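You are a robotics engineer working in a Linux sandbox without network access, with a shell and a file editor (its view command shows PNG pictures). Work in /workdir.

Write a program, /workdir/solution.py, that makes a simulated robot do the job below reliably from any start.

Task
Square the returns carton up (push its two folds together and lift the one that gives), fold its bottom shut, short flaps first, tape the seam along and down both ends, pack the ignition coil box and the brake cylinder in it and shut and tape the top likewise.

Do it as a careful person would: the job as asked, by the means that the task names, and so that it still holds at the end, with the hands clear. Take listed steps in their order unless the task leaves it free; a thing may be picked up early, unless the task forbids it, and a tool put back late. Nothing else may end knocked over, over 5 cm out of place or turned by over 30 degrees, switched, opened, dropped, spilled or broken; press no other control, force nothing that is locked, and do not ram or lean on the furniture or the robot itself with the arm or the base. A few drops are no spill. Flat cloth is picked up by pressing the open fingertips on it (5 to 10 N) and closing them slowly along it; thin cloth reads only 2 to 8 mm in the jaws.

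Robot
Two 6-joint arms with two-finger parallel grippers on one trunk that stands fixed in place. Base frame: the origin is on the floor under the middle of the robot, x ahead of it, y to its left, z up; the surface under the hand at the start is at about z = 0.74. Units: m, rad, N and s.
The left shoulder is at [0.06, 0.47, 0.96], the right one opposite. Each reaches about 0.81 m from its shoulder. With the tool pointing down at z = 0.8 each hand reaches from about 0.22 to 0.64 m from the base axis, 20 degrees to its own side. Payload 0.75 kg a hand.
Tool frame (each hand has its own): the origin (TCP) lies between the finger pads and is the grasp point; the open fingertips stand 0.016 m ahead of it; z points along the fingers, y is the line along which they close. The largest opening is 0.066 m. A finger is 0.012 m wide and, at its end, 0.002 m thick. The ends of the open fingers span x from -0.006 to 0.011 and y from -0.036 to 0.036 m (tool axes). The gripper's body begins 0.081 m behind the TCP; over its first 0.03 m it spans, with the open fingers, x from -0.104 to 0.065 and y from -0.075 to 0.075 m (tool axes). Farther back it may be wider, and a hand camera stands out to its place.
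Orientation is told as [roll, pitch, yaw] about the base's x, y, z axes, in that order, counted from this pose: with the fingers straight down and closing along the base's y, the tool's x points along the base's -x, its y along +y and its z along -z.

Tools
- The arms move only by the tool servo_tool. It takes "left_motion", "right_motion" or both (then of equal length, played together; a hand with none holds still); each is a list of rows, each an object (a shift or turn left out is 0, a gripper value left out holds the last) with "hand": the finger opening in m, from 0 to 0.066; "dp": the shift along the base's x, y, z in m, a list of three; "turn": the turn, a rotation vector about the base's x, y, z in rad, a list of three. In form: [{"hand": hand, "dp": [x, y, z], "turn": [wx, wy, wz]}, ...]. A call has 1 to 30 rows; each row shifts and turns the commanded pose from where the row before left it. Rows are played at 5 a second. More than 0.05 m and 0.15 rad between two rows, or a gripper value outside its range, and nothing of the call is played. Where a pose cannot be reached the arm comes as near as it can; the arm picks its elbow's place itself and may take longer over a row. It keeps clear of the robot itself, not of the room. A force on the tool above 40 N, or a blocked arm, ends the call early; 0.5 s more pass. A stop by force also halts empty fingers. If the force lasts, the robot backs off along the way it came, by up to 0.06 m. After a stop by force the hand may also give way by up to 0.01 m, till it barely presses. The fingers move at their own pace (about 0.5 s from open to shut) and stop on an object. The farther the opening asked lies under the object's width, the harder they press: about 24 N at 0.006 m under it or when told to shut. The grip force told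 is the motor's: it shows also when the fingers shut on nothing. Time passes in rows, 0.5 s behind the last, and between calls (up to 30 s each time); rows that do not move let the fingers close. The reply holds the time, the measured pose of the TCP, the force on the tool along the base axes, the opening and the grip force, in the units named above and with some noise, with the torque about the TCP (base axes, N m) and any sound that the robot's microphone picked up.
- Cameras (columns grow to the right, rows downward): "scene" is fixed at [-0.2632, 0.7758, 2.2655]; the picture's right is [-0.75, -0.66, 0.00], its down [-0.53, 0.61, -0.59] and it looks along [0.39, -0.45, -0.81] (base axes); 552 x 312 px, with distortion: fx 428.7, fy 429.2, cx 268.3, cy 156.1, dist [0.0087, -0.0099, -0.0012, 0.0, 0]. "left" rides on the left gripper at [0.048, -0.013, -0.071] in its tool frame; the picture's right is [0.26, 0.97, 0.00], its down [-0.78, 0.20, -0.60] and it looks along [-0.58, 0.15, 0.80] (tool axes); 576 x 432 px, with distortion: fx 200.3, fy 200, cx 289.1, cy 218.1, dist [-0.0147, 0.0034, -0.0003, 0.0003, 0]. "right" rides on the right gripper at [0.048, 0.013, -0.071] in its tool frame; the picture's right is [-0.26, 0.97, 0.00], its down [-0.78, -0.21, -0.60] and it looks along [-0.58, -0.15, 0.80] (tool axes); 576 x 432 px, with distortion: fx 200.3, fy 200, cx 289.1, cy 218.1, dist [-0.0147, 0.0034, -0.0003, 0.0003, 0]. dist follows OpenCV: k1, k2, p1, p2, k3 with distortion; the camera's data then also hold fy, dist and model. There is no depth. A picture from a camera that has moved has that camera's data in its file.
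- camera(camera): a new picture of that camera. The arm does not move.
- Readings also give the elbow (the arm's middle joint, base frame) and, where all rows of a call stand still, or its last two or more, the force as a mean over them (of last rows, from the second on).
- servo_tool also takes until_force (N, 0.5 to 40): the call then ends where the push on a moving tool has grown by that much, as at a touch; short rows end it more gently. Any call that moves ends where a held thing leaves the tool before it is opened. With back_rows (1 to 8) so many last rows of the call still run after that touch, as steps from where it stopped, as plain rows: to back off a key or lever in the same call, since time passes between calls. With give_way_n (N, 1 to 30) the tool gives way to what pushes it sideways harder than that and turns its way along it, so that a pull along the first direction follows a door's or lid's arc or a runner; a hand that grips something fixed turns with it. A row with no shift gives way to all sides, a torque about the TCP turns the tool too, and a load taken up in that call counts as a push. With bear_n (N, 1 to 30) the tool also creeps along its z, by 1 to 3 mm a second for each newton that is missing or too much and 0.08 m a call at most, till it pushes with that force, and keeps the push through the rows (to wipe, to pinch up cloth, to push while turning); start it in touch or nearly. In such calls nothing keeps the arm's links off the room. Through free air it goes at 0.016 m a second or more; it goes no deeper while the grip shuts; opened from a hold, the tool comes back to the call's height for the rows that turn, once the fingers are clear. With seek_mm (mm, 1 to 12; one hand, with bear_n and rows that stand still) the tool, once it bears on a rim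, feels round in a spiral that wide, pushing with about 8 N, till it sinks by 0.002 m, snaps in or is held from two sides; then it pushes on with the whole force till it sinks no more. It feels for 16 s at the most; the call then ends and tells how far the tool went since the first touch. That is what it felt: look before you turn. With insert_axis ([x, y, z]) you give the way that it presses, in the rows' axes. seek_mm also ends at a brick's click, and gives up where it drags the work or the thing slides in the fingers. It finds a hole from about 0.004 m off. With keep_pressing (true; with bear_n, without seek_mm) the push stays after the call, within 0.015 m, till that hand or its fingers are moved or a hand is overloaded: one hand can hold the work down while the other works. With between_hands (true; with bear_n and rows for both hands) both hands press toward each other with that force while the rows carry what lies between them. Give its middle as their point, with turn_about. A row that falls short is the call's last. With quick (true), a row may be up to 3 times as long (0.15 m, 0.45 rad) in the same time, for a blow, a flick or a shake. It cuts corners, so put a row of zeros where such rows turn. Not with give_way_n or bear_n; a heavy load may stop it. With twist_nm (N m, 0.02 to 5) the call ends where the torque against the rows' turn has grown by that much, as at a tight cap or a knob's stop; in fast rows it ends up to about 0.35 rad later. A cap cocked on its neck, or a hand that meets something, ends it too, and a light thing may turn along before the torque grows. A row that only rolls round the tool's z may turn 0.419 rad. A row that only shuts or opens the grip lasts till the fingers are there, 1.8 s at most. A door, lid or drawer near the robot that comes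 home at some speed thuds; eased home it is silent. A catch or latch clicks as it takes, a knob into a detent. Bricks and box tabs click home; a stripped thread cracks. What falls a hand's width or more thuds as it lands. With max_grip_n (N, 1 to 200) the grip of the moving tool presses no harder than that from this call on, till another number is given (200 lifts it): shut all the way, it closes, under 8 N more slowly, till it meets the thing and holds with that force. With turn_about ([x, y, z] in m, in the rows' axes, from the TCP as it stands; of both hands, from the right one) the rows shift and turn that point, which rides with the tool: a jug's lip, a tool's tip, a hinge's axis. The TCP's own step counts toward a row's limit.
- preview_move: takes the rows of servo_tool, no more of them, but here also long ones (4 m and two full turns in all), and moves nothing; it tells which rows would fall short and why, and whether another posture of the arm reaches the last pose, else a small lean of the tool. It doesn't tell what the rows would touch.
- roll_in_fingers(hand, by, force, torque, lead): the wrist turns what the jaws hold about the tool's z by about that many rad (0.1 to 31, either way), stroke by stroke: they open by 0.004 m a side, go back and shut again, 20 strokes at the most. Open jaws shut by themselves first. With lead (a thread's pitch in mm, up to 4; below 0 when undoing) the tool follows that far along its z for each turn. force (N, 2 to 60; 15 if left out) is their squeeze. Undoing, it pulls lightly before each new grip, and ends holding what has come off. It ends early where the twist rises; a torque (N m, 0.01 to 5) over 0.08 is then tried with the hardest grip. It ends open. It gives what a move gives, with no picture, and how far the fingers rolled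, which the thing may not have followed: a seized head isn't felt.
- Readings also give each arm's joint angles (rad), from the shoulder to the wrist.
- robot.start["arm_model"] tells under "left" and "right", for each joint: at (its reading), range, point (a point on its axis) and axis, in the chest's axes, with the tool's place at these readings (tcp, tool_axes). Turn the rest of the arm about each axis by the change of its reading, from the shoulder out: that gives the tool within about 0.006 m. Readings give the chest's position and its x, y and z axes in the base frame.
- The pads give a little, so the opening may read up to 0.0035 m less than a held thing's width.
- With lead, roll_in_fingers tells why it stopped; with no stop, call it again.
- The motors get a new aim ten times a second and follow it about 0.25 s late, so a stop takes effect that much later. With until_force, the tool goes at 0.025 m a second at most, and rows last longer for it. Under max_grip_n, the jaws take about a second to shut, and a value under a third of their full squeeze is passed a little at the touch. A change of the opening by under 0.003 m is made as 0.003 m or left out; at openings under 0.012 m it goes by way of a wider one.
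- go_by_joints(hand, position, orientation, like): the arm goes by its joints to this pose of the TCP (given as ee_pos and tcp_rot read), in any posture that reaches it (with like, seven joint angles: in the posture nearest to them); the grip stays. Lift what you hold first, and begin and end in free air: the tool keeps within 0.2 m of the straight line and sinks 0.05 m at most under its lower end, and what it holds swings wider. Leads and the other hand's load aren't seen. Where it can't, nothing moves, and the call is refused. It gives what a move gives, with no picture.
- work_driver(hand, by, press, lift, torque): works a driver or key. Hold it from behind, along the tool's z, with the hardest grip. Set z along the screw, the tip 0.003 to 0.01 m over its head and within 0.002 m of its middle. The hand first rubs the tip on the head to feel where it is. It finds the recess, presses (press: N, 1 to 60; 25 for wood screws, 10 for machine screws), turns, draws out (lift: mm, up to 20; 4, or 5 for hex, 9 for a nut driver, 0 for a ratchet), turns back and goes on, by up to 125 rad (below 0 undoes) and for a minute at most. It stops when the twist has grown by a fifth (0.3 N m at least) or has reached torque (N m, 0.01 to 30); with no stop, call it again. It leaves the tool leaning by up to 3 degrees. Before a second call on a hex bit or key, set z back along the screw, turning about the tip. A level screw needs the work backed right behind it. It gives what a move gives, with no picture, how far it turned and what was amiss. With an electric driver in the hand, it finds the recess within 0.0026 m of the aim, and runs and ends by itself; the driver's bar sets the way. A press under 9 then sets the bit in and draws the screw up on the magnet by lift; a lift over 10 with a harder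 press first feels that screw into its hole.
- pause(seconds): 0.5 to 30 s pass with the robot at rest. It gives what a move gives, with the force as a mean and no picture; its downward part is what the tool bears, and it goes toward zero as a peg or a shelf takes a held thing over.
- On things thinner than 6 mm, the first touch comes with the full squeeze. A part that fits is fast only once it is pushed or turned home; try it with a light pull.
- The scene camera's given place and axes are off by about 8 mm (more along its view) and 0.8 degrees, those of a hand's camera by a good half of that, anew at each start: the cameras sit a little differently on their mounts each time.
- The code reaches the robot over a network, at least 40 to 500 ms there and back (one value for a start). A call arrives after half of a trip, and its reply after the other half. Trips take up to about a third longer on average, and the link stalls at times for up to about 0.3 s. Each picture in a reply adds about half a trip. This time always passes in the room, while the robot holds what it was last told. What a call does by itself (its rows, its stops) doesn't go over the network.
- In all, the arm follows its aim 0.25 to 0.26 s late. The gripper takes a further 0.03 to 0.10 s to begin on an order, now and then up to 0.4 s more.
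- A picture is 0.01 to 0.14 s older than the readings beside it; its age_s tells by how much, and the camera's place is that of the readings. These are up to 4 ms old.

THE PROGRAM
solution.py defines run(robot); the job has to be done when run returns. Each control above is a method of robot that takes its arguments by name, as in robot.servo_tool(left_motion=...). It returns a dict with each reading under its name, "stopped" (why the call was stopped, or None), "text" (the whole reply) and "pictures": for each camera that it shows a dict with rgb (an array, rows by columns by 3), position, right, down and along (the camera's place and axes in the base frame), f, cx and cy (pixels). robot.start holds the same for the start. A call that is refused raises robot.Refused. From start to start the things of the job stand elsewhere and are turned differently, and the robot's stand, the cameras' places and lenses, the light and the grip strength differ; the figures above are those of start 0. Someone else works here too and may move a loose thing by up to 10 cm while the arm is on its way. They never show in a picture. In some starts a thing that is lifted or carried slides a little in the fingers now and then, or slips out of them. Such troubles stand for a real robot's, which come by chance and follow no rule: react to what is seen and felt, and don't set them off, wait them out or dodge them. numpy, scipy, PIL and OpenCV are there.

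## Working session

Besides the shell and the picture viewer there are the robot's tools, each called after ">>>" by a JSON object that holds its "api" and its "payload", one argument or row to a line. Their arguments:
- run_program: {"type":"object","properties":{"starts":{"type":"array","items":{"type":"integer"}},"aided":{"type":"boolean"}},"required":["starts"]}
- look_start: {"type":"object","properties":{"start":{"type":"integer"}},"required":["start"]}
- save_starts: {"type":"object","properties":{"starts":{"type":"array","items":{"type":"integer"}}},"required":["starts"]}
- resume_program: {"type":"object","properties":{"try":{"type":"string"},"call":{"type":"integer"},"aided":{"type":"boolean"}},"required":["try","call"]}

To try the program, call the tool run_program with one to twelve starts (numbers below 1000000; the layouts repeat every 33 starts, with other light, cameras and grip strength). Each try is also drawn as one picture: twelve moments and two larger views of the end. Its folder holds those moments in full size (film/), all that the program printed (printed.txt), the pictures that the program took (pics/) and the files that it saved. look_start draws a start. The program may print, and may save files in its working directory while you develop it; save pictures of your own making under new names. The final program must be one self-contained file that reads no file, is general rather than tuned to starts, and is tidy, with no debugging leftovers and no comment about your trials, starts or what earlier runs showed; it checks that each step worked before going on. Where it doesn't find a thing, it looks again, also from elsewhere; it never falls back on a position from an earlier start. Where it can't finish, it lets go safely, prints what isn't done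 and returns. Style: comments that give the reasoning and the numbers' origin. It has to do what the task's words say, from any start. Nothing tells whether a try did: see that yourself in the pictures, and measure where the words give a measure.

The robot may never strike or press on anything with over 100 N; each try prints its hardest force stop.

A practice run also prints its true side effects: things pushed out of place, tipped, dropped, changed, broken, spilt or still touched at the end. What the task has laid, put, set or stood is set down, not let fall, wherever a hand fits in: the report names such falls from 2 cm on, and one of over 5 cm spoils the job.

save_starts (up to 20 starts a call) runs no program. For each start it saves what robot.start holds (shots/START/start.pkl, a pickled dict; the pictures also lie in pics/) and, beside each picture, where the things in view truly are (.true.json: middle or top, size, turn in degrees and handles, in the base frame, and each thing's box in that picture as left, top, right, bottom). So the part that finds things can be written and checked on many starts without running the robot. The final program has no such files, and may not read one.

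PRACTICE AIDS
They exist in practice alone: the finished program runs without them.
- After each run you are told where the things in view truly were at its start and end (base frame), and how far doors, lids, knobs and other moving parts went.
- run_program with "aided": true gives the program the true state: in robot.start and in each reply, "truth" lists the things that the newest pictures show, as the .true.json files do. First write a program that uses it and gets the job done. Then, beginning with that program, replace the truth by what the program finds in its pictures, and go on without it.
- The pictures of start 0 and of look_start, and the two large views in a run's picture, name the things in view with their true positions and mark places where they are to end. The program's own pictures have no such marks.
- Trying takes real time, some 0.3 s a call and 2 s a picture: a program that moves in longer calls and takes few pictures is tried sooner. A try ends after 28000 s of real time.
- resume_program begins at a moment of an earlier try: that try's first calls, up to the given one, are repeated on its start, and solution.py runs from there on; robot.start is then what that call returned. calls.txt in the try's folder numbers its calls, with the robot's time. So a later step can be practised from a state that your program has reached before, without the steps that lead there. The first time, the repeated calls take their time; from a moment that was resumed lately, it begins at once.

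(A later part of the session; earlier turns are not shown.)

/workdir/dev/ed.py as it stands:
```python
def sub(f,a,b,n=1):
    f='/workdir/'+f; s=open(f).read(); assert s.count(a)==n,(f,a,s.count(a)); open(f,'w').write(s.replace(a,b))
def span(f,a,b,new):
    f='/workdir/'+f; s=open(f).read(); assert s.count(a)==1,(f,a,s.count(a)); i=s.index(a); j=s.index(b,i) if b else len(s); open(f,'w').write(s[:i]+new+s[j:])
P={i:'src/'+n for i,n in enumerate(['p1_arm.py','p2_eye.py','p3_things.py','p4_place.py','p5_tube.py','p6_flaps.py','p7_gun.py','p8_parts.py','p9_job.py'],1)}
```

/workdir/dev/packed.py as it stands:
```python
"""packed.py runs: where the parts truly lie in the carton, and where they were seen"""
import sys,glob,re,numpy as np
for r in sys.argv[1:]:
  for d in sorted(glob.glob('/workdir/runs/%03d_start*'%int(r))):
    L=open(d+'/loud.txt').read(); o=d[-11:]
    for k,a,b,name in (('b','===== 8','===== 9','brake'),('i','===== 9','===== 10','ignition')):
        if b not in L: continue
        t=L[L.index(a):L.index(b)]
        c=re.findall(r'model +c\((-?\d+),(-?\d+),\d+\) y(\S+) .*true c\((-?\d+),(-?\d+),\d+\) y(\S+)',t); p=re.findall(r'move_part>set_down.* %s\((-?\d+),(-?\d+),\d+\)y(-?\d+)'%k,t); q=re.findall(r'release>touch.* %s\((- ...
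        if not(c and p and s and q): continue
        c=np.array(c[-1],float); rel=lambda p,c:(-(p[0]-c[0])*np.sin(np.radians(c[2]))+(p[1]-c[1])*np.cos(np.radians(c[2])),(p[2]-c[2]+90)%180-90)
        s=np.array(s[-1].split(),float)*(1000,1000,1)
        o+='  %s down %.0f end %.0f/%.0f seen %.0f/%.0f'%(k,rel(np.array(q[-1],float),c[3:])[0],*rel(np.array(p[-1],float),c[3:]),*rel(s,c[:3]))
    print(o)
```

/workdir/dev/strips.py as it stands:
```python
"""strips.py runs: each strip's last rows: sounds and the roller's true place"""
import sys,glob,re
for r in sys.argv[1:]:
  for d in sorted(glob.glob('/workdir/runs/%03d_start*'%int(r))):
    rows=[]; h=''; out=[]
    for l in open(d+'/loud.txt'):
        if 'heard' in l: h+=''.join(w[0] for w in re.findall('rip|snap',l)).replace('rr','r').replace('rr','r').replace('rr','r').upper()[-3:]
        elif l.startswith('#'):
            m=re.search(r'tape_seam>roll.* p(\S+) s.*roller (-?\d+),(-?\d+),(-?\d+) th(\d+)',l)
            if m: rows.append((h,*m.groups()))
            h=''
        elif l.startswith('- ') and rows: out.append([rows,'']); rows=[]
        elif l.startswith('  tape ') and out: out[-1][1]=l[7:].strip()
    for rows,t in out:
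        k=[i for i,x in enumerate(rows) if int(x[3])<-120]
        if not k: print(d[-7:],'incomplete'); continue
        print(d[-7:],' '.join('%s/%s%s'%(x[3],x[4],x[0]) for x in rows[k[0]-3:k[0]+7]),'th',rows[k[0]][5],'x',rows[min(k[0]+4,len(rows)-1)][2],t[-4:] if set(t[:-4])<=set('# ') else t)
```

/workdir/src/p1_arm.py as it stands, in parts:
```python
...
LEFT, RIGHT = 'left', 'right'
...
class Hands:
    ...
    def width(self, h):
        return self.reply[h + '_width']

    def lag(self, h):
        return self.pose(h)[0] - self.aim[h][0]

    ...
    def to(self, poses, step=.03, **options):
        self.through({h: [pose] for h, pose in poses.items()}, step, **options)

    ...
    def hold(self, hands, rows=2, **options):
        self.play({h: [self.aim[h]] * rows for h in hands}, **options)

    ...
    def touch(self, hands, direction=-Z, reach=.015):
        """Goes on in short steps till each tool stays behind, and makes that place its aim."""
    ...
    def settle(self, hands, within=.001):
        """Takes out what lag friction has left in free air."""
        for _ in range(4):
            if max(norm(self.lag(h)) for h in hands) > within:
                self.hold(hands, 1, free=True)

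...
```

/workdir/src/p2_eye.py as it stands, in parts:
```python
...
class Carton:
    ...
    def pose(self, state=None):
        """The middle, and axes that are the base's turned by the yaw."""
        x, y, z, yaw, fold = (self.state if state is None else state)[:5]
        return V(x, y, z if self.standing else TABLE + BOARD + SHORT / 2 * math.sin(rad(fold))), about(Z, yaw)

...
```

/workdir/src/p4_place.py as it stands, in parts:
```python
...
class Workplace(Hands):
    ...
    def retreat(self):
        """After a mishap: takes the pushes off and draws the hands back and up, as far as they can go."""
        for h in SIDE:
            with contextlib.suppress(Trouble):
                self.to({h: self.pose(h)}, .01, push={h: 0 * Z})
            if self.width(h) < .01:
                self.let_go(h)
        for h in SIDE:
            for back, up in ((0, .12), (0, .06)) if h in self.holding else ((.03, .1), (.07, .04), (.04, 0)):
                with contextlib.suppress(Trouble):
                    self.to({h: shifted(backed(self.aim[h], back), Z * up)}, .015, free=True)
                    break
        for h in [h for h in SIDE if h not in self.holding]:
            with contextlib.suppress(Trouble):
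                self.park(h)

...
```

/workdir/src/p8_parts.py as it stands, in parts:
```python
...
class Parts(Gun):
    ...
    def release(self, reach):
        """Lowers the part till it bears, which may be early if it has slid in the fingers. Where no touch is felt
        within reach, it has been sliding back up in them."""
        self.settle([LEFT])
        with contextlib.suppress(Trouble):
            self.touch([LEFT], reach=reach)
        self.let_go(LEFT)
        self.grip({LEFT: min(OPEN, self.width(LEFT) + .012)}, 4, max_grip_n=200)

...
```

```bash
cd /workdir/dev; for d in ../runs/107_start*; do echo "$(basename $d) $(cat $d/printed.txt | head -3) $(grep -c . $d/log.txt)"; grep -E 'TROUBLE|Error|NOTE' $d/log.txt | cut -c1-190; done; python3 strips.py 107 | cut -c1-130; python3 packed.py 107 | cut -c1-160
```

```text
107_start57  198
107_start61  205
107_start63  207
107_start64  208
107_start65  205
  NOTE #89 ['stopped in row 5 (left hand): the held thing left the tool'] w 29,0
!! TROUBLE clear_table a move was cut short (stopped in row 5 (left hand): the held thing left the tool; the commanded pose is now the measured one)
  NOTE #99 ['stopped in row 1 (left hand): the force on the tool passed its limit at 40 N'] w 0,0
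107_start66  199
107_start67  224
  NOTE #462 ['stopped in row 5 (left hand): the held thing left the tool'] w 1,0
!! TROUBLE pack a move was cut short (stopped in row 5 (left hand): the held thing left the tool; the commanded pose is now the measured one)
  NOTE #731 ['heard: thud', 'stopped in row 19 (right hand): the held thing left the tool'] w 0,0
!! TROUBLE return_gun a move was cut short (stopped in row 19 (right hand): the held thing left the tool; the commanded pose is now the measured one)
!! TROUBLE return_gun there is no room to take the tape gun
107_start68  210
!! TROUBLE clear_table the ignition coil box has been moved
107_start69  236
107_start70  198
107_start71  202
107_start72  190
start57 -86/16R -110/16R -111/17 -139/10 -150/2 -148/-12 -137/-14 -136/-13R -137/-14 -135/-34R th 38 x -6 ####
start57 -85/16R -112/16R -112/16 -139/10 -153/0 -149/-14 -135/-15 -136/-15R -136/-16 -136/-38R th 38 x -5 ####
start61 -84/16R -112/14R -112/15 -142/5 -154/-3 -153/-19 -137/-18 -137/-20 -138/-20R -137/-42R th 38 x -9 ####
start61 -84/16R -108/17R -110/16 -140/7 -153/-1 -148/-19 -136/-20 -136/-23 -134/-22R -136/-43R th 38 x -8 ####
start63 -90/16R -115/14R -115/16 -141/12 -154/2 -153/-13 -141/-15 -142/-16R -141/-16 -141/-37R th 37 x -5 ####
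start63 -88/15R -115/15R -114/16 -143/10 -153/1 -150/-13 -140/-15 -141/-16R -140/-17 -141/-37R th 38 x -3 ####
start64 -80/16R -104/16R -107/16 -135/11 -146/2 -147/-15 -137/-19 -139/-23 -135/-20R -136/-44R th 38 x 10 ####
start64 -79/16R -110/16R -109/16 -137/11 -146/2 -144/-14 -133/-17 -131/-18 -133/-18R -132/-38R th 38 x -4 ####
start65 -83/16R -107/16R -110/15 -137/10 -149/0 -146/-14 -134/-15 -135/-17R -135/-17 -135/-37R th 38 x 1 ####
start65 -81/16R -107/16R -109/16 -138/9 -146/1 -146/-14 -131/-15 -131/-15R -132/-16 -133/-39R th 39 x -2 ####
start66 -89/15R -113/15R -116/14 -140/10 -152/1 -152/-14 -141/-18R -142/-21 -141/-20R -141/-39R th 37 x -5 ####
start66 -86/18R -114/17R -115/16 -142/10 -153/0 -153/-15 -136/-15 -137/-18 -137/-17R -136/-37R th 37 x -8 ####
start67 -87/15R -109/16R -112/16 -137/11 -149/5 -147/-12 -136/-13 -137/-13R -138/-15 -137/-36R th 37 x 8 ####
start67 -79/16R -104/16R -107/17 -135/11 -147/1 -145/-15 -134/-17 -134/-16R -134/-16 -134/-37R th 37 x 3 ####
start68 -88/15R -111/16R -114/16 -141/11 -156/0 -154/-18 -140/-19 -140/-19 -138/-18R -139/-39R th 38 x -3 ####
start68 -81/16R -109/15R -112/16 -140/7 -153/-1 -149/-17 -135/-21 -134/-23 -135/-20R -134/-39R th 38 x 4 ####
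start69 -85/15R -112/14R -114/14 -138/9 -152/-2 -150/-17 -139/-19R -138/-21 -138/-21R -138/-41R th 37 x -5 ######################:
start69 -82/16R -110/15R -110/16 -137/10 -151/2 -148/-12 -136/-16 -137/-17R -137/-17 -135/-37R th 37 x -11 ####
start69 -84/15R -111/16R -112/17 -137/12 -150/1 -147/-12 -134/-13 -135/-14R -134/-15 -134/-38R th 37 x -13 ####
start70 -85/16R -112/15R -111/16 -138/9 -150/1 -148/-13 -135/-15 -135/-15R -136/-15 -136/-37R th 37 x -4 ####
start70 -46/16R -86/16R -115/16R -130/0 -146/7 -157/-4 -154/-16 -134/-15 -132/-13 -132/-13R th 42 x -12 ####
start71 -86/20R -112/19R -113/19 -147/8 -159/-3 -157/-16 -139/-16 -139/-16 -139/-16R -139/-36R th 38 x -6 ####
start71 -87/16R -113/16R -115/16 -143/8 -155/-2 -151/-16 -138/-18 -138/-17 -138/-18R -138/-39R th 38 x -7 ####
start72 -83/15R -110/15R -111/15 -137/10 -151/-1 -148/-13 -143/-21 -143/-24R -141/-21 -141/-41R th 37 x 10 ####
start72 -83/17R -110/16R -111/16 -141/11 -150/2 -150/-13 -138/-17 -139/-21 -136/-16R -136/-38R th 38 x 8 ####
107_start57  b down -43 end -43/1 seen -43/2  i down 7 end 8/-0 seen 6/-0
107_start61  b down -41 end -40/-0 seen -43/1  i down 8 end 8/-1 seen 6/1
107_start63  b down -40 end -34/1 seen -32/2  i down 5 end 9/-0 seen 9/3
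107_start64  b down -41 end -41/-0 seen -42/2  i down 10 end 10/-0 seen 9/-2
107_start65  b down -41 end -41/0 seen -42/1  i down 11 end 11/0 seen 8/-0
107_start66  b down -38 end -33/-0 seen -34/-1  i down 11 end 11/-0 seen 9/-1
107_start67  b down -42 end -42/-0 seen -45/1  i down 13 end 11/-0 seen 6/-1
107_start68  b down -39 end -38/-0 seen -39/-2  i down 12 end 10/1 seen 6/-2
107_start69  b down -38 end -38/-1 seen -41/1  i down 8 end 7/-0 seen 5/2
107_start70  b down -37 end -37/-0 seen -40/1  i down 15 end 12/1 seen 6/3
107_start71  b down -39 end -40/-1 seen -41/0  i down 10 end 10/0 seen 8/0
107_start72  b down -38 end -38/0 seen -41/0  i down 13 end 13/-1 seen 10/1
```

```bash
cd /workdir; sed -n '/^#8[0-9] /,/^#103/p' runs/107_start65/loud.txt | cut -c1-190 | sed -n 6,36p; echo; sed -n '/^#45[89] /,/^#464/p' runs/107_start67/loud.txt | cut -c1-190; sed -n '/NOTE #462/,/===== 9/p' runs/107_start67/log.txt | cut -c1-160; sed -n '/NOTE #731/,$p' runs/107_start67/log.txt | grep -v '^   gun\|^   model' | cut -c1-160 | head -60; grep 'survey tape\|find tape' runs/107_start67/log.txt | head -3
```

```text
#86 move_part>take_part L(428,130,782) e-1,0,-2 F1,-1,6 w50 i(429,135,767)y163 b(634,186,763)y64
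#87 move_part>take_part L(428,130,782) e-1,0,-2 F1,-2,6 w50 i(429,135,767)y163 b(634,186,763)y64
#88 move_aside>move_part L(428,130,782) e-1,0,-2 F2,0,6 w50 i(429,135,767)y163 b(634,186,763)y64
  NOTE #89 ['stopped in row 5 (left hand): the held thing left the tool'] w 29,0
#89 move_aside>move_part L(432,125,846) e0,0,0 F-2,1,0 w29 i(431,133,767)y163 b(634,186,763)y64
!! TROUBLE clear_table a move was cut short (stopped in row 5 (left hand): the held thing left the tool; the commanded pose is now the measured one)
#90 retreat>retreat L(434,124,850) e2,-1,4 F1,-1,-4 w17 i(431,133,767)y163 b(634,186,763)y64
#91 retreat>retreat R(351,-421,1095) e1,0,1 F-1,-1,-4 w0 i(431,133,767)y163 b(634,186,763)y64
#92 retreat>retreat L(437,121,982) e5,-4,16 F2,-1,-3 w0 i(431,133,767)y163 b(634,186,763)y64
#93 retreat>retreat R(350,-421,1228) e0,0,4 F-6,-1,-8 w0 i(431,133,767)y163 b(634,186,763)y64
#94 park>travel R(350,-420,1092) e0,0,2 F6,1,4 w0 i(431,133,767)y163 b(634,186,763)y64
#95 set_down>travel L(432,129,877) e3,-1,3 F2,-1,3 w0 i(431,133,767)y163 b(634,186,763)y64
#96 retreat>set_down L(429,130,810) e0,0,6 F-3,4,13 w0 i(431,133,767)y163 b(634,186,763)y64
#97 retreat>set_down L(431,128,810) e2,-2,12 F-5,5,25 w0 i(432,132,767)y163 b(634,186,763)y64
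#98 release>settle L(432,129,810) e3,-1,12 F-10,10,31 w0 i(432,132,767)y163 b(634,186,763)y64
  NOTE #99 ['stopped in row 1 (left hand): the force on the tool passed its limit at 40 N'] w 0,0
#99 release>settle L(431,127,811) e0,0,0 F3,-2,5 w0 i(433,131,767)y163 b(634,186,763)y64
#100 release>touch L(432,127,811) e0,0,3 F-1,1,-1 w0 i(433,131,767)y163 b(634,186,763)y64
#101 release>touch L(433,126,811) e1,-1,5 F0,-1,0 w0 i(433,131,767)y163 b(634,186,763)y64
#102 retreat>release L(433,125,811) e2,-1,0 F2,-3,-1 w12 l(361,-54,749) W2 b:l0,f0,b0 t:l0,f0,b0
#103 work>retreat L(434,124,880) e3,-3,9 F1,-2,-4 w12 l(361,-54,749) W2 b:l0,f0,b0 t:l0,f0,b0

#458 move_part>take_part L(499,334,773) e-1,1,0 F-1,0,2 w50 i(540,191,767)y-119 b(502,332,763)y-179
#459 move_part>take_part L(499,333,772) e-1,1,-2 F-4,1,4 w31 i(540,191,767)y-119 b(502,332,763)y-179
#460 move_part>take_part L(499,333,772) e-1,1,-2 F-4,1,4 w31 i(540,191,767)y-119 b(502,332,763)y-179
#461 pack>move_part L(499,333,772) e-1,1,-2 F-5,2,4 w31 i(540,191,767)y-119 b(502,332,763)y-179
  NOTE #462 ['stopped in row 5 (left hand): the held thing left the tool'] w 1,0
#462 pack>move_part L(506,341,830) e0,0,0 F-3,-1,1 w1 i(540,191,767)y-119 b(502,337,763)y180
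!! TROUBLE pack a move was cut short (stopped in row 5 (left hand): the held thing left the tool; the commanded pose is now the measured one)
#463 retreat>retreat L(509,341,833) e3,0,2 F0,0,-5 w1 i(540,191,767)y-119 b(502,337,763)y180
#464 retreat>retreat R(353,-418,1092) e0,0,0 F6,1,2 w0 l(346,123,792) W90.1 b:l93,f90,b90 t:l0,f-25,b-21
  NOTE #462 ['stopped in row 5 (left hand): the held thing left the tool'] w 1,0
!! TROUBLE pack a move was cut short (stopped in row 5 (left hand): the held thing left the tool; the commanded pose is now the measured one)
- pack #468 t1086
  see_carton 0.86 126 [105]
   model  c(344,0,792) y-1.3 W90.8 [ 90  93  88  91 -22  -2 -21   0] | true c(344,1,792) y-0.7 W90.1 b:l93,r93,f90,b90 t:l0,r0,f-25,b-21
  see_packed brake cylinder [ 0.2703 -0.1297  3.3333] 0.0
  find brake cylinder [ 0.5009  0.3351 -0.489 ] 0 0.78
  plan brake cylinder [ 0.5009  0.3351 -0.489 ] [ 0.3296 -0.0406 -1.3035] 0.0042 [ 0.   -0.17 -0.98] [1.09 1.09 1.34]
  still there brake cylinder 0.87 1469
- pack #507 t1156
  see_carton 0.87 125 [107]
   model  c(344,0,792) y-1.4 W90.8 [ 90  93  88  91 -21  -2 -21   0] | true c(344,1,792) y-0.7 W90.1 b:l92,r90,f90,b90 t:l0,r0,f-25,b-21
  see_packed brake cylinder [ 0.3267 -0.0441 -0.481 ] 0.86
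===== 9 packing the ignition coil box
  NOTE #731 ['heard: thud', 'stopped in row 19 (right hand): the held thing left the tool'] w 0,0
!! TROUBLE return_gun a move was cut short (stopped in row 19 (right hand): the held thing left the tool; the commanded pose is now the measured one)
- return_gun #737 t1671
  see_carton 0.8 129 [96]
  find tape gun [  0.3364  -0.3475 -20.5381] 180 0.37
  find tape gun [  0.3367  -0.3463 -21.0703] 180 0.72
  find tape gun [  0.3361  -0.347  -19.8777] 180 0.9
  find tape gun [  0.3375  -0.3486 -20.554 ] 180 0.27
  find tape gun [  0.3379  -0.3483 -20.3571] 180 0.62
  find tape gun [  0.3358  -0.3476 -19.3541] 180 0.89
!! TROUBLE return_gun there is no room to take the tape gun
- return_gun #786 t1816
  find tape gun [  0.3882  -0.2885 -54.3936] 180 0.55
  find tape gun [  0.3846  -0.2881 -53.2069] 180 0.91
  find tape gun [  0.3885  -0.2897 -54.5027] 180 0.54
  find tape gun [  0.3846  -0.2879 -53.267 ] 180 0.91
  still there tape gun 0.9 5176
- return_gun #830 t1941
  find tape gun [ 0.3575 -0.6938  9.2013] 0 0.79
- seal #835 t1956
  see_carton 0.79 123 [2, 91, 76]
  gap [-0.01, -0.02]
  tape :####################### #### ....
  tape :####################### #### ####
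  tape :####################### #### ####
  tape :####################### #### ####
  tape ######################## #### ####
===== 11 putting the tape gun back
- return_gun #857 t2013
  find tape gun [ 0.3584 -0.6932  9.3049] 0 0.86
===== 12 end
  survey tape gun [ 0.3627 -0.7052  9.8774] 0.81
  find tape gun [ 0.3629 -0.7049  9.6933] 0 0.86
  find tape gun [ 0.3715 -0.6876  9.2953] 0 0.82
```

```bash
cd /workdir; cat src/p7_gun.py
```

```text
# ---------------------------------------------------------------------------------------------- the tape gun

def held(grasp):
    """The gun's frame in the tool's axes. It pivots about the line of the jaws (0: along the fingers), may lie
    shifted along its x and z, and has about 6 degrees of swing either way between the fingers."""
    pivot, x, z, swing = grasp
    R = about(Y, pivot) @ frame(-X, Z) @ about(Z, swing)
    return -R @ V(x, 0, z), R


# Only with the gun pivoted this far does the arm reach both end walls.
PIVOT = 39

# Ways of the roller's middle: y and z from the middle of the top, the slope of the handle, the push in y and z, and
# the swing that this push gives the gun. The roller touches the top at z = 0.014 and the end walls at y = 0.136;
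# tape sticks from about 5 N on. The push is taken off before each corner, or the roller would jump there.
TACK = [(-.075, .03, 72, 0, 0, 0), (-.075, .014, 72, 0, -9, 0), (-.11, .014, 72, -2, -9, 3), (-.143, .014, 72, 0, 0, 0),
        (-.141, -.012, 72, 0, 0, 0), (-.138, -.022, 72, 3, -3, 0)]
UP_LEFT_WALL = [(.136, -.04, 95, -6, 0, 8), (.136, -.022, 94, -6, 2, 8), (.136, -.005, 92, -6, 2, 8)]
HARDER, HIGHER = V(0, 0, 0, -1.2, 0, .8), V(0, .004, 0, 0, 0, 0)
# The roller takes the left corner high, as the far flap's end may stand up by 19 mm there. The handle sinks on the
# way, since the blade would else meet the right edge and cut too soon. It rounds that edge widely, or the corner of
# the side plate, which sticks out as far as the roller, would catch on it.
ALONG_SEAM = [(.136, -.002, 88, -3, 2, 2), (.138, .02, 85, -2, 2, 2), (.128, .031, 80, -3, 1, 2), (.11, .027, 78, -3, 0, 2),
              (.11, .014, 78, -3, -9, 2), (.03, .014, 70, -3, -9, 3), (-.04, .014, 62, -3, -9, 5),
              (-.09, .014, 48, -3, -8, 6), (-.113, .014, 38, -3, -6, 6), (-.114, .015, 37, -2, -1, 1),
              (-.136, .018, 36, -1, 0, 0), (-.15, .008, 35, 0, 0, 0), (-.148, -.007, 35, 0, 0, 0)]
DOWN_RIGHT_WALL = [(-.137, -.007, 35, 5, 0, 0), (-.137, -.007, 35, 8, 0, -3), (-.137, -.007, 35, 10, 0, -6),
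                   (-.137, -.03, 35, 10, -3, -6), (-.137, -.05, 35, 10, -3, -6)]


class Gun(Flaps):

    tilt, aside, twist = PIVOT + 9, 0, 0

    def set_grasp(self, grasp):
        self.grasp, (p, R) = grasp, held(grasp)
        balls = V((-.04, 0, 0, .022), (.05, 0, 0, .03), (*ROLL, .058), (.19, -.015, 0, .035), (*ROLLER, .028))
        self.load[RIGHT] = np.c_[p + balls[:, :3] @ R.T, balls[:, 3]]
        self.nose[RIGHT], self.burden[RIGHT] = p + R @ ROLLER, (4.5 * Z, p + R @ V(.11, .01, 0))

    def see_grasp(self):
        """Measures how the gun sits, in its hand's own picture and in one taken by the other hand."""
        def solids(grasp):
            return placed(chain(self.pose(RIGHT), held(grasp)), GUN)

        self.travel(RIGHT, self.gun_at(-.075, .12, 72))
        p, R = chain(self.pose(RIGHT), held(self.grasp))
        views = [self.picture(RIGHT), self.look(LEFT, p + R @ ROLL, 80, 35, .25)]
        views[0].hidden, views[1].hidden = [], self.hiding(LEFT, loads=False)
        match = Match(views, [red, orange], 2)
        grasp, _ = match.best(solids, self.grasp, V(6, .01, .006, 4), V(24, 0, 0, 0))
        LOG('  see_grasp', np.round(grasp * V(1, 1e3, 1e3, 1), 1), round(match.covered(solids(grasp)).mean(), 2)); self.guntell()
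        if match.covered(solids(grasp)).mean() < .3:
            raise Trouble('the tape gun does not sit in the hand as it should')
        self.set_grasp(grasp * V(1, 1, 1, 0))

    def see_gun(self):
        """A gun that has slipped out of the hand may lie anywhere, and may have knocked the carton."""
        fallen = self.gun.name not in self.things
        if fallen:
            self.see_carton()
        if fallen or self.gun_place is not None and not self.gun_is_home():
            self.gun.spot = None
        self.see_thing(RIGHT, self.gun, [(V(.5, y, 0), (.3, .45, 180)) for y in (-.65, -.4, -.15)], rests=GUN_RESTS)

    def gun_is_home(self):
        return self.gun.rest == GUN_RESTS[0] and (abs(self.gun.spot - self.gun_place) < V(.025, .025, 12)).all()

    def gun_grasp(self):
        """Takes the handle from behind and above, more steeply or askew if that is easier on the wrist or leaves more
        room. Gives the grasp, by how much the gun is rolled from the way it is held for taping, and the tool's pose."""
        arm, room, (_, rise, roll), choice = self.arm[RIGHT], stack(self.beside(self.gun)), self.gun.rest, []
        ways = (65, 0), (75, 0), (55, 0), (88, 0), (88, 9), (88, -9)
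        for (pivot, askew), twist in itertools.product(ways, (90, -90) if roll % 180 else (0,)):
            side = 1 if roll == twist else -1
            grasp = V(-(pivot + rise) * side, .008, .008 * side, 0)
            pose = chain(self.gun.pose(), chain((0 * Z, about(X, -twist)), inverse(held(grasp + V(0, 0, 0, askew)))))
            qs = [arm.joints(shifted(pose, Z * up)) for up in (0, .04, .08, .12)]
            if all(q is not None for q in qs) and (gap := min(self.gap(RIGHT, q, .05, room) for q in qs)) > .003:
                choice.append((min(arm.spare(pose), gap, .018 if pivot < 80 else .006) - askew ** 2, grasp, twist, pose))
        return max(choice, key=lambda entry: entry[0])[1:] if choice else None

    def take_gun(self):
        """A gun that has fallen may lie so close to the carton that the carton has to go, or stand on edge."""
        self.park(LEFT)
        self.see_gun()
        if self.gun_place is None:
            self.gun_place = self.home_for_gun()
        found = self.gun_grasp()
        if not found:
            self.carry(self.middle_spot() + .08 * Y)
            raise Trouble('there is no room to take the tape gun')
        grasp, twist, pose = found
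        thickness = .036 if twist else .022  # of the handle
        self.travel(RIGHT, shifted(pose, Z * .09), thickness + .028)
        self.to({RIGHT: shifted(pose, Z * .045)}, .015, free=True)
        self.still_there(RIGHT, self.gun)
        self.to({RIGHT: shifted(pose, Z * .005)}, .01, free=True)
        self.to({RIGHT: pose}, .003, free=True)
        self.settle([RIGHT], .003)
        self.grip({RIGHT: 0}, 5)
        if not -.007 < self.width(RIGHT) - thickness < .005:
            self.grip({RIGHT: thickness + .028})
            raise Trouble('the tape gun is not between the fingers')
        self.holding.add(RIGHT)
        del self.things[self.gun.name]
        self.twist = twist
        self.set_grasp(V(-10, *grasp[1:]))
        self.by({RIGHT: Z * .12}, .012)
        if not self.gun_is_home():
            self.lift_out()

    def fetch_gun(self):
        """Does what is still to be done till the gun is in the hand and pivoted."""
        if RIGHT not in self.holding:
            self.take_gun()
        if self.twist:
            self.put_gun_back()
            raise Trouble('the tape gun stood on edge')
        if self.grasp[0] < PIVOT / 2:
            self.tilt_gun()

    def lift_out(self):
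        """Goes on up till the gun hangs straight down, so that it can be taken out from between other things."""
        (p, R), shoulder = self.aim[RIGHT], self.arm[RIGHT].shoulder
        out = (p - shoulder)[:2]
        upright = turn(np.cross(R[:, 2], -Z)) @ R
        self.to({RIGHT: (V(*shoulder[:2] + unit(out) * min(norm(out), .52), 1.02), upright)}, .012)
        self.grip({RIGHT: 0}, 6, max_grip_n=10)
        self.grip({RIGHT: 0}, max_grip_n=200)
        self.set_grasp(V(0, 0, 0, 0))
        self.travel(RIGHT, (V(.45, -.6, 1.06), DOWN))

    def hang_gun(self):
        """Leans the hand back, which undoes the pivoting."""
        self.through({RIGHT: [(V(.4, -.61, 1.08), about(Y, -lean) @ DOWN) for lean in (self.grasp[0], -20)]}, .012)
        self.set_grasp(V(10, 0, 0, 0))

    def tilt_gun(self):
        """The gun's weight pivots it in the jaws as the hand leans. In the full grip it would go by jerks and end
        21 to 49 degrees from straight down; eased to 10 N it ends 7 to 10 degrees from it."""
        def pose(angle):
            return V(.5, -.58, np.interp(angle, (25, 40, 70), (1.06, 1.08, 1.22))), about(Y, -angle) @ DOWN

        self.to({RIGHT: pose(20)}, .012)
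        self.grip({RIGHT: 0}, max_grip_n=10)
        self.through({RIGHT: [pose(angle) for angle in np.linspace(20, self.tilt, 4)]}, .006)
        self.hold([RIGHT], 5)
        self.grip({RIGHT: 0}, max_grip_n=200)
        self.set_grasp(V(PIVOT, 0, -.008, 0))
        self.gun_aside()

    def gun_aside(self):
        self.travel(RIGHT, (V(.45, -.55, 1.15), about(Y, -max(self.grasp[0], 30)) @ DOWN))

    def way_home(self, spot):
        """Poses that lay the gun down: its front is drawn back over the table, 2 cm for each cm that the hand sinks,
        so that it cannot jam. Only once it lies flatter than 45 degrees does the hand rise upright."""
        shift = np.clip(.52 - norm(spot[:2] - self.arm[RIGHT].shoulder[:2]), -.14, .04)
        places = (shift + .1, .33, 55), (shift + .1, .275, 55), (shift - .06, .19, 55), (shift / 2 - .03, .115, 44), (.004, .037, 25)
        return [chain(on_table(*spot), (V(x, 0, z), about(Y, -lean) @ DOWN)) for x, z, lean in places]

    def home_for_gun(self):
        """Where it lies, but turned a little about its middle if it points straight away from the shoulder: laying
        it down there would take the wrist through straight."""
        def spare(spot):
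            way = self.way_home(spot)
            return min(self.arm[RIGHT].spare(between(a, b, share)) for a, b in zip(way, way[1:]) for share in np.linspace(0, 1, 9))

        middle, yaw = self.gun.box()[0], self.gun.spot[2]
        spots = [V(*(middle - self.gun.bounds[0][0] * heading(yaw + a, 0))[:2], yaw + a) for a in (0, 5, -5, 10, -10, 14, -14)]
        return max(spots, key=lambda spot: min(spare(spot), .017))

    def put_gun_back(self):
        """A gun that was taken on edge is tipped toward its side plate by 50 degrees, twice what overbalances it."""
        self.hang_gun()
        way = self.way_home(self.gun_place)
        self.through({RIGHT: way[:2]}, .012, free=True)
        self.through({RIGHT: way[2:]}, .008, push={RIGHT: 0 * Z})
        if norm(self.lag(RIGHT)) > .02:
            raise Trouble('the tape gun jams on the table')
        self.burden[RIGHT] = 0 * Z, 0 * Z
        self.settle([RIGHT], .003)
        tipped = about(heading(self.gun_place[2], 0), -50 * np.sign(self.twist))
        p, R = self.aim[RIGHT]
        self.to({RIGHT: (p + Z * (.004 if self.twist else -.008), tipped @ R)}, .008 if self.twist else .004)
        self.let_go(RIGHT)
        self.grip({RIGHT: OPEN if self.twist else .05}, 4)
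        self.by({RIGHT: tipped @ Z * .09}, .015, free=True)
        self.gun.spot, self.gun.rest = self.gun_place, GUN_RESTS[0]
        self.things[self.gun.name] = self.gun.box()

    def gun_at(self, y, z, slope, swing=0):
        """The tool's pose with the roller's middle here over the seam, and the handle rising at this slope. Tape
        takes only within 12 mm of the seam, and past the left wall the drag carries the roller 8 mm to the far side."""
        R, x = frame(X, heading(90, -slope)), self.aside + np.interp(slope, (85, 92), (-.008, 0))
        grasp = self.grasp + V(0, 0, 0, swing)
        return chain(chain(self.top(), (V(x, y, z) - R @ ROLLER, R)), inverse(held(grasp)))

    def roll(self, rows, until=None):
        """Takes the roller along the rows, or till that sound: tape rips off the roll and snaps when it parts.
        After a mishap the tape is torn off while the left hand still holds the carton down."""
        for y, z, slope, sideways, upward, swing in rows:
            self.heard = ''
            try:
                self.to({RIGHT: self.gun_at(y, z, slope, swing)}, .005, push={RIGHT: self.top()[1] @ V(0, sideways, upward)})
            except Trouble:
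                self.press({LEFT: -15 * Z})
                self.fly((1.2 * y, z + .01, slope), (1.2 * y, .04, np.clip(slope, 60, 80)), (-.21, .08, 65))
                raise
            if until and until in self.heard:
                return True

    def fly(self, *places):
        self.through({RIGHT: [self.gun_at(*place) for place in places]}, .015, free=True)

    def lift_left(self):
        self.press({LEFT: -2 * Z})
        self.by({LEFT: V(0, .015, .06)}, .01, free=True)

    def tack(self):
        """A short piece of tape keeps the flaps shut, so that the left hand can leave the seam."""
        self.hold_flaps()
        self.fly((-.075, .04, 72))
        self.roll(TACK, until='snap')
        self.fly((-.16, 0, 72), (-.17, .08, 72))
        self.lift_left()

    def tape_seam(self):
        """One strip from 5 cm down the left wall over the top to 5 cm down the right wall, where the handle is
        raised till the blade cuts. Till the tape is heard to take, the roller begins harder and higher up."""
        self.anchor()
        self.fly((.1, .06, 76), (.16, .035, 80), (.16, -.04, 93))
        stuck = self.roll([(.138, -.04, 95, -3, 0, 2)], until='rip')
        for more in range(3):
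            if self.roll(UP_LEFT_WALL[:1] + more * (HARDER + HIGHER), until='rip') or stuck:
                break
        self.roll([*(UP_LEFT_WALL[1:] + more * HARDER), *ALONG_SEAM, *DOWN_RIGHT_WALL])
        self.roll([(-.137, -.05, slope, 9, 0, -6) for slope in (48, 55, 62)], until='snap')
        self.fly((-.15, -.05, 55), (-.19, -.02, 60), (-.21, .08, 65))
        self.lift_left()

    def reach_to_spare(self, spot, grasp=V(PIVOT, 0, -.008, 0)):
        """For taping the carton at this spot, and for carrying it there and away."""
        trial = copy.copy(self)
        trial.carton, trial.grasp = copy.deepcopy(self.carton), grasp
        trial.carton.state[[0, 1, 3]] = spot
        poses = [(RIGHT, trial.gun_at(*row[:3], row[5])) for row in [*(UP_LEFT_WALL + HARDER), *ALONG_SEAM, *DOWN_RIGHT_WALL][::2]]
        poses += [(RIGHT, trial.gun_at(.16, -.04, 93)), (LEFT, trial.on_seam(.08)), (LEFT, trial.on_near_flap(.04))]
        for out in (0, .05):
            poses += end_holds(trial.carton.pose()[0], spot[2], 0, 12, out).items()
        return min(self.arm[h].spare(pose) for h, pose in poses)

    def taping_spot(self):
        """The spot on the table and before the leaflet that leaves the arms the most reach to spare."""
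        room = stack([*DECK, *(box for box in self.things.values() if not self.in_carton(box[0]))])

        def score(spot):
            points, spare = outline_points((*on_table(*spot), V(EDGE, END, 0))), self.reach_to_spare(spot)
            if spare < 0:
                return spare
            holds = end_holds(V(*spot[:2], self.carton.state[2]), spot[2], 0, 12, .04)
            return min(spare, box_distance(points, room).min(), points[:, 0].min() + .02 - self.table.near_edge(),
                       self.gap(RIGHT, self.arm[RIGHT].joints(holds[RIGHT]), 0, room) + .015)

        spots = itertools.product(np.arange(.32, .41, .015), np.arange(-.21, -.15, .01), range(3, 19, 3))
        return max(map(np.array, spots), key=score)

    def bare_points(self):
        """How many points along the seam and down the ends no picture shows tape on both sides of. Tape is yellower
        than the board beside it, but not where it glares, hence the many directions."""
        p, R = self.top()
        stretches = [(Z, [(0, y, .002) for y in np.linspace(-.115, .115, 24)])]
        stretches += [(side * Y, [(0, side * END, -z) for z in (.012, .02, .028, .036)]) for side in SIDE.values()]
        taped = [np.zeros((2, len(points)), bool) for _, points in stretches]
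        for (turned, elevation, y), h in itertools.product(((95, 35, .1), (110, 65, .04), (40, 62, 0), (60, 40, .08)), SIDE):
            view = self.look(h, p + R @ Y * y * SIDE[h], 180 - turned * SIDE[h], elevation, .3)
            self.park(h)
            for found, (normal, points) in zip(taped, stretches):
                across = p + (V(*points) + V(-.05, -.008, .008, .05)[:, None, None] * X) @ R.T
                yellow, shown = view.at(view.yellow, across), view.at(view.gains(cardboard, 1), across) != 0
                if unit(view.pose[0] - across[1].mean(0)) @ R @ normal > .25:
                    found |= shown[1:3] & shown[::3] & (yellow[1:3] - yellow[::3] > .2)
            LOG('  tape', *(''.join('.:#'[int(b)] for b in t.sum(0)) for t in taped))
            if np.hstack(taped).all():
                break
        return (~np.hstack(taped).all(0)).sum()
```

```bash
cd /workdir/dev; cat > e.py <<'EOF'
from ed import *
sub(P[4],'''                self.to({h: self.pose(h)}, .01, push={h: 0 * Z})
            if self.width(h) < .01:
''','''                self.to({h: self.pose(h)}, .01, push={h: 0 * Z})
                self.hold([h], 8 if h in self.holding else 1)  # jaws that have lost their load take a second to shut
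            if self.width(h) < .012:
''')
sub(P[8],'''        self.settle([LEFT])
        with contextlib.suppress(Trouble):
            self.touch([LEFT], reach=reach)
''','''        if self.lag(LEFT)[2] < .008:
            self.settle([LEFT])
            with contextlib.suppress(Trouble):
                self.touch([LEFT], reach=reach)
''')
EOF
python3 e.py; cd ..; grep -h 'retreat>set_down\|move_part>set_down' runs/10[4-7]_start*/loud.txt | grep 'w[35][0-9]' | awk '{print $4}' | sed 's/e//' | awk -F, '{print $3}' | sort -n | uniq -c; cat src/p2_eye.py
```

```text
      2 -4
      2 -3
      6 -2
     24 -1
     61 0
     56 1
     25 2
     12 3
      6 4
      2 5


# ---------------------------------------------------------------------------------------------- pictures

TABLE = .74
TABLE_TOP = block((-1, -2, 0), (2, 2, TABLE))
PLATFORM = block((-.4, -.56, .78), (.185, .56, .85))  # the robot's own deck overhangs the table
DECK = [PLATFORM, *(block((0, y - .06, .85), (.12, y + .06, 1)) for y in (.47, -.47))]  # with the arms' feet


def colour_cast(hues):
    """How far the table's hue, the commonest one near green, lies from that in neutral light."""
    neutral = found = V(-.3, .18)
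    for radius in (.2, .15, .12, .12):
        near = hues[norm(hues - found, axis=1) < radius]
        found = np.median(near, 0) if len(near) else found
    return found - neutral


class View:
    """A picture with its lens. Its pose is the camera's place and its axes right, down, along."""

    def __init__(self, picture, cast=None):
        self.rgb = picture['rgb']
        self.size = V(*self.rgb.shape[1::-1])
        self.pose = V(*picture['position']), np.column_stack([picture[k] for k in ('right', 'down', 'along')])
        self.focus, self.centre = V(picture['f'], picture.get('fy', picture['f'])), V(picture['cx'], picture['cy'])
        self.distortion = V(*picture.get('dist', [0] * 5))
        self.hidden = []  # boxes that stand in the way
        # Ratios of the colours do not change with the brightness. Without the camera's cast, log(red / green) and
        # log(green / blue) are -0.3 and 0.18 on the table, 0.2 and 0.36 on cardboard and 0.5 and 1.1 on tape.
        r, g, b = np.log(cv2.GaussianBlur(self.rgb.astype(np.float32), (0, 0), .8) + 4).transpose(2, 0, 1)
        hues, self.light = np.stack([r - g, g - b], -1), (r + g + b) / 3
        self.cast = colour_cast(hues[self.light > 3.5]) if cast is None else cast
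        self.red, self.yellow = np.float32(hues - self.cast).transpose(2, 0, 1)
        self.card = np.clip((self.red + .3) / .5, 0, 1) * np.clip((self.red + self.yellow + .05) / .5, 0, 1)

    def pixels(self, points, pose=None):
        p, R = pose or self.pose
        d = (points - p) @ R
        x, y = (d[..., i] / np.maximum(d[..., 2], 1e-3) for i in (0, 1))
        k1, k2, p1, p2, k3 = self.distortion
        r = np.minimum(x * x + y * y, 5)
        gain = 1 + r * (k1 + r * (k2 + r * k3))
        bent = [x * gain + 2 * p1 * x * y + p2 * r, y * gain + 2 * p2 * x * y + p1 * r]
        return np.stack(bent, -1) * self.focus + self.centre

    def rays(self, uv, pose=None):
        flat = cv2.undistortPoints(((uv - self.centre) / self.focus).reshape(-1, 1, 2), np.eye(3), self.distortion)
        d = np.c_[flat[:, 0], np.ones(len(uv))] @ (pose or self.pose)[1].T
        return d / norm(d, axis=1, keepdims=True)

    def shows(self, uv, margin=5):
        return ((uv > margin) & (uv < self.size - 1 - margin)).all(-1)

    def paint(self, solids, shrink):
        """A picture, shrunk by that much, of convex solids (points, number), with the nearer ones on top."""
        picture, (eye, R) = np.zeros((self.size[::-1] // shrink).astype(int), np.uint8), self.pose
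        for points, number in sorted(solids, key=lambda solid: -norm(solid[0].mean(0) - eye)):
            if ((points - eye) @ R[:, 2]).max() > .01:
                uv = np.clip((self.pixels(points) + .5) / shrink - .5, -2000, 2000)
                cv2.fillConvexPoly(picture, cv2.convexHull(np.int32(uv * 8)), number, shift=3)
        return picture

    def gains(self, colour, shrink, others=()):
        """From 1 where the picture has this colour to -1 where not; 0 where something may stand in the way."""
        image = cv2.resize(np.clip(colour(self), -1, 1), np.int32(self.size // shrink), interpolation=cv2.INTER_AREA)
        return image * (self.paint([(corners(box), 1) for box in [*self.hidden, *others]], shrink) == 0)

    def at(self, image, points):
        """What an image of this view's size holds where the points show; 0 outside it."""
        uv = self.pixels(points)
        return sample(image, uv) * self.shows(uv)


class Match:
    """Scores solids (points, colour) by the pixels of their colours that they cover in the views."""

    def __init__(self, views, colours, shrink, others=()):
        self.views, self.shrink, self.numbers = views, shrink, {c: i + 2 for i, c in enumerate(colours)}
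        self.gains = [[view.gains(colour, shrink, others) for colour in colours] for view in views]

    def covered(self, solids):
        solids = [(points, self.numbers.get(colour, 1)) for points, colour in solids]
        pictures = [view.paint(solids, self.shrink) for view in self.views]
        return np.concatenate([gain[picture == i + 2] for picture, gains in zip(pictures, self.gains)
                               for i, gain in enumerate(gains)])

    def best(self, solids, x, steps, span=0):
        """The x for which solids(x) score most, and that score: first on a grid within span, then by simplex."""
        def loss(k):
            return -self.covered(solids(x + steps * k)).sum()

        k = V(*min(itertools.product(*(np.arange(-n, n + 1) for n in np.floor(span / steps + 1e-6))), key=loss))
        for size in (.5, -.25):
            simplex = k + size * np.eye(len(x) + 1, len(x))
            k = minimize(loss, k, method='Nelder-Mead', options=dict(initial_simplex=simplex, xatol=.03, fatol=1e9)).x
        return x + steps * k, -loss(k)


def sample(image, uv):
    return map_coordinates(image, [uv[..., 1], uv[..., 0]], order=1, mode='nearest')


def cast(origin, rays, boxes):
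    """How far each ray goes till it meets one of the boxes, and that face's outward normal."""
    middle, axes, half = boxes
    start, d = np.einsum('bi,bij->bj', origin - middle, axes), np.einsum('ni,bij->nbj', rays, axes) + 1e-9
    enter = -start / d - half / abs(d)
    t = enter.max(2)
    t = np.where((t < (-start / d + half / abs(d)).min(2)) & (t > 0), t, np.inf)
    i, box = np.arange(len(rays)), t.argmin(1)
    axis = enter[i, box].argmax(1)
    return t[i, box], -axes[box, :, axis] * np.sign(d[i, box, axis])[:, None]


def edge_points(halves):
    """Points every 11 mm along the boxes' long edges: the box, the place in shares of its half sizes, the axis."""
    return stack([(box, np.roll([t, a, b], axis), axis) for box, half in enumerate(halves)
                  for axis in np.flatnonzero(half > .011)
                  for t in np.linspace(-1, 1, 2 * int(half[axis] / .0055) + 1)[1::2]
                  for a in (1, -1) for b in (1, -1)])


def located(boxes, points, chosen):
    box, share = points[0][chosen], points[1][chosen]
    return boxes[0][box] + np.einsum('nij,nj->ni', boxes[1][box], share * boxes[2][box])


def outline(view, pose, boxes, points):
    """The edge points that should show, their outward normals in the picture, and whether the room is behind
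    them (else it is a board that faces another way)."""
    (box, share, axis), eye = points, pose[0]
    i = np.arange(len(box))
    P, R = located(boxes, points, i), boxes[1][box]
    one, other = (R[i, :, (axis + k) % 3] * share[i, (axis + k) % 3, None] for k in (1, 2))
    uv = view.pixels(P, pose)
    rim = ((eye - P) * one).sum(1) * ((eye - P) * other).sum(1) < 0
    k = np.flatnonzero(rim & view.shows(uv) & ((P - eye) @ pose[1][:, 2] > .03))
    if not len(k):
        return k, np.zeros((0, 2)), np.zeros(0, bool)
    P, uv = P[k], uv[k]
    normal = (view.pixels(P + 1e-3 * R[k, :, axis[k]], pose) - uv)[:, ::-1] * V(1, -1)
    normal *= np.sign(((view.pixels(P + 1e-4 * (one + other)[k], pose) - uv) * normal).sum(1))[:, None]
    normal /= norm(normal, axis=1, keepdims=True) + 1e-12
    depth = norm(P - eye, axis=1)
    within, beside, beyond = (cast(eye, view.rays(uv + step * normal, pose), boxes) for step in (-4, 1, 4))
    free = np.isinf(beside[0]) & np.isinf(beyond[0])
    crease = np.isfinite(within[0] + beside[0] + beyond[0]) & ((within[1] * beyond[1]).sum(1) < .8)
    keep = (free | crease) & (cast(eye, (P - eye) / depth[:, None], boxes)[0] > depth - .0015)
    for step in (-5, 5):
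        keep &= cast(eye, view.rays(uv + step * normal, pose), stack(view.hidden + DECK))[0] > depth + .03
    return k[keep], normal[keep], free[keep]


def find_edges(view, uv, normal, free, reach):
    """How far out along each normal the edge really lies, and how well it shows (0: not at all). Against the
    room the cardboard's colour ends there; against another board the brightness changes."""
    steps = np.arange(-reach - 3., reach + 4)
    line, aside = uv[:, None] + steps[:, None] * normal[:, None], V(-1, 1) * normal[:, None, ::-1]
    card, light = (sum(sample(image, line + k * aside) for k in (-2, 0, 2)) / 3 for image in (view.card, view.light))
    fall = (card[:, :-6] + card[:, 1:-5] + 2 * card[:, 2:-4] - 2 * card[:, 4:-2] - card[:, 5:-1] - card[:, 6:]) / 4
    change = 4 * abs(light[:, 2:-4] - light[:, 4:-2]) * (np.minimum(card[:, :-6], card[:, 6:]) > .5)
    score, steps = np.where(free[:, None], fall, np.minimum(change, .5 + .1 * change)), steps[3:-3]
    i, j = np.arange(len(uv)), np.clip((score * (1 - .3 * (steps / reach) ** 2)).argmax(1), 1, len(steps) - 2)
    before, peak, after = score[i, j - 1], score[i, j], score[i, j + 1]
    found = (peak >= np.maximum(before, after)) & (peak > .18)
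    fine = found * .5 * (before - after) / np.minimum(before - 2 * peak + after, -1e-6)
    return steps[j] + fine, found * np.minimum(2 * peak, 1) * np.where(free, 1, .5)


def track(views, scene, guess, spread, reaches):
    """Fits scene(x) -> (boxes, the views' poses) to the edges in the views, looking for them within fewer pixels
    each round. The guess counts as right to within spread. Gives x, and for each view whether each point
    of the outline against the room was found within 1.5 pixels."""
    x, points = guess.copy(), edge_points(scene(guess)[0][2])

    def misses(x):
        boxes, poses = scene(x)
        return [((view.pixels(located(boxes, points, k), pose) - uv) * normal).sum(1)
                for view, pose, (k, normal, uv, _, _) in zip(views, poses, edges)]

    for reach in reaches:
        (boxes, poses), edges = scene(x), []
        for view, pose in zip(views, poses):
            k, normal, free = outline(view, pose, boxes, points)
            uv = view.pixels(located(boxes, points, k), pose)
            offset, weight = find_edges(view, uv, normal, free, reach)
            edges.append((k, normal, uv + offset[:, None] * normal, weight * (free | (reach <= 6)), free))
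        weight, miss, step = np.concatenate([e[3] for e in edges]), np.concatenate(misses(x)), 0 * x
        J = np.column_stack([(np.concatenate(misses(x + 1e-3 * d)) - miss) / 1e-3 for d in np.diag(spread)])
        for scale in np.geomspace(reach / 2, max(.7, reach / 8), 5):  # Geman-McClure: far misses count little
            w = weight / (1 + ((miss + J @ step) / scale) ** 2) ** 2 / (2 + scale ** 2)
            information = J.T @ (w[:, None] * J) + np.eye(len(x))
            step = -np.linalg.solve(information, J.T @ (w * miss) + (x - guess) / spread)
        x = x + step * spread
    hits = [((abs(miss) < 1.5) & (e[3] > 0))[e[4]] for miss, e in zip(misses(x), edges)]
    TRACE(views, scene(x), points, edges, misses(x))
    return x, hits


# ---------------------------------------------------------------------------------------------- the carton

# Inside length and width, thickness of the board, length of a flap, half the height of a wall; and how far
# the hinges of the long and the short flaps lie from the middle.
LONG, SHORT, BOARD, FLAP, HALF = .24, .17, .004, .085, .0505
HINGE = (.051, .047)
FAR, R_END, NEAR, L_END = range(4)  # the walls of the standing carton; lying, the first is on the table


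def cardboard(view):
    return 4 * view.card - 2.4


class Carton:
    """Four walls on a parallelogram, and a flap on both ends of each. The state is x, y, z of the middle, yaw,
    the angle at the folds (90 when square) and the angles of the flaps at the lower or near end and at the upper
    or far end (0 in line with the wall, 90 shut), in m and degrees."""

    def __init__(self, x, y, yaw, standing=False, fold=2., lower=0, upper=0):
        self.standing = standing
        self.state = V(x, y, TABLE + HINGE[0] + FLAP * math.cos(rad(np.max(lower))), yaw, fold, *[0] * 8)
        self.state[5:9], self.state[9:] = lower, upper
        if np.min(lower) > 80:
            self.state[2] = TABLE + HINGE[0] + BOARD / 2

    def pose(self, state=None):
        """The middle, and axes that are the base's turned by the yaw."""
        x, y, z, yaw, fold = (self.state if state is None else state)[:5]
        return V(x, y, z if self.standing else TABLE + BOARD + SHORT / 2 * math.sin(rad(fold))), about(Z, yaw)

    def boards(self, state=None):
        state = self.state if state is None else state
        fold, flaps = rad(state[4]), rad(state[5:]).reshape(2, 4)
        rise = SHORT / 2 * V(0, -math.cos(fold), math.sin(fold))
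        corners, out = [Y * LONG / 2 - rise, -Y * LONG / 2 - rise, -Y * LONG / 2 + rise, Y * LONG / 2 + rise], []
        for i in range(4):
            a, b = corners[i], corners[(i + 1) % 4]
            half, along = norm(b - a) / 2, unit(b - a)
            normal = V(0, -along[2], along[1])
            middle = (a + b + normal * BOARD) / 2
            out.append((middle, (X, along, normal), (HALF, half, BOARD / 2)))
            for end, angle in zip((-X, X), flaps[:, i]):
                u, n = end * math.cos(angle) - normal * math.sin(angle), end * math.sin(angle) + normal * math.cos(angle)
                out.append((middle + end * HINGE[i % 2] + u * FLAP / 2, (u, along, n),
                            (FLAP / 2, half - (.001, .003)[i % 2], BOARD / 2)))
        (middle, axes, half), (p, R) = stack(out), self.pose(state)
        R = R @ about(Y, -90) if self.standing else R
        return p + middle @ R.T, R @ axes.transpose(0, 2, 1), half

    def but(self, fold=None, short=None, long=None):
        """A copy with another angle at the folds or at the upper short or long flaps."""
        other = copy.deepcopy(self)
        for places, angle in (([4], fold), ([9 + R_END, 9 + L_END], short), ([9 + FAR, 9 + NEAR], long)):
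            if angle is not None:
                other.state[places] = angle
        return other

    def search(self, match, span):
        """Moves the model, within span (m, m, degrees), to where it covers most cardboard and least else."""
        boards, p = [corners(box) for box in zip(*self.boards())], self.pose()[0]

        def solids(d):
            return [(p + V(d[0], d[1], 0) + (points - p) @ about(Z, d[2]).T, cardboard) for points in boards]

        shift, score = match.best(solids, np.zeros(3), V(.05, .05, 20), V(*span))
        self.state[[0, 1, 3]] += shift
        return score

    def fit(self, views):
        """Fits the state to the views' edges; each camera may be off by 1.5 mm and 0.003 rad. Gives how many
        points of the outline were found and how many were not."""
        def scene(x):
            errors = x[13:].reshape(-1, 6)
            return self.boards(x[:13]), [(v.pose[0] + e[:3], turn(e[3:]) @ v.pose[1]) for v, e in zip(views, errors)]

        spread = V(.01, .01, .002, 3, 4, *[2] * 4, *[6 if self.standing else 2] * 4, *([.0015] * 3 + [.003] * 3) * len(views))
        x, hits = track(views, scene, np.r_[self.state, np.zeros(6 * len(views))], spread, (14, 10, 6, 4, 3, 3))
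        self.state, hits = x[:13], np.concatenate(hits)
        return hits.sum(), (~hits).sum()
```

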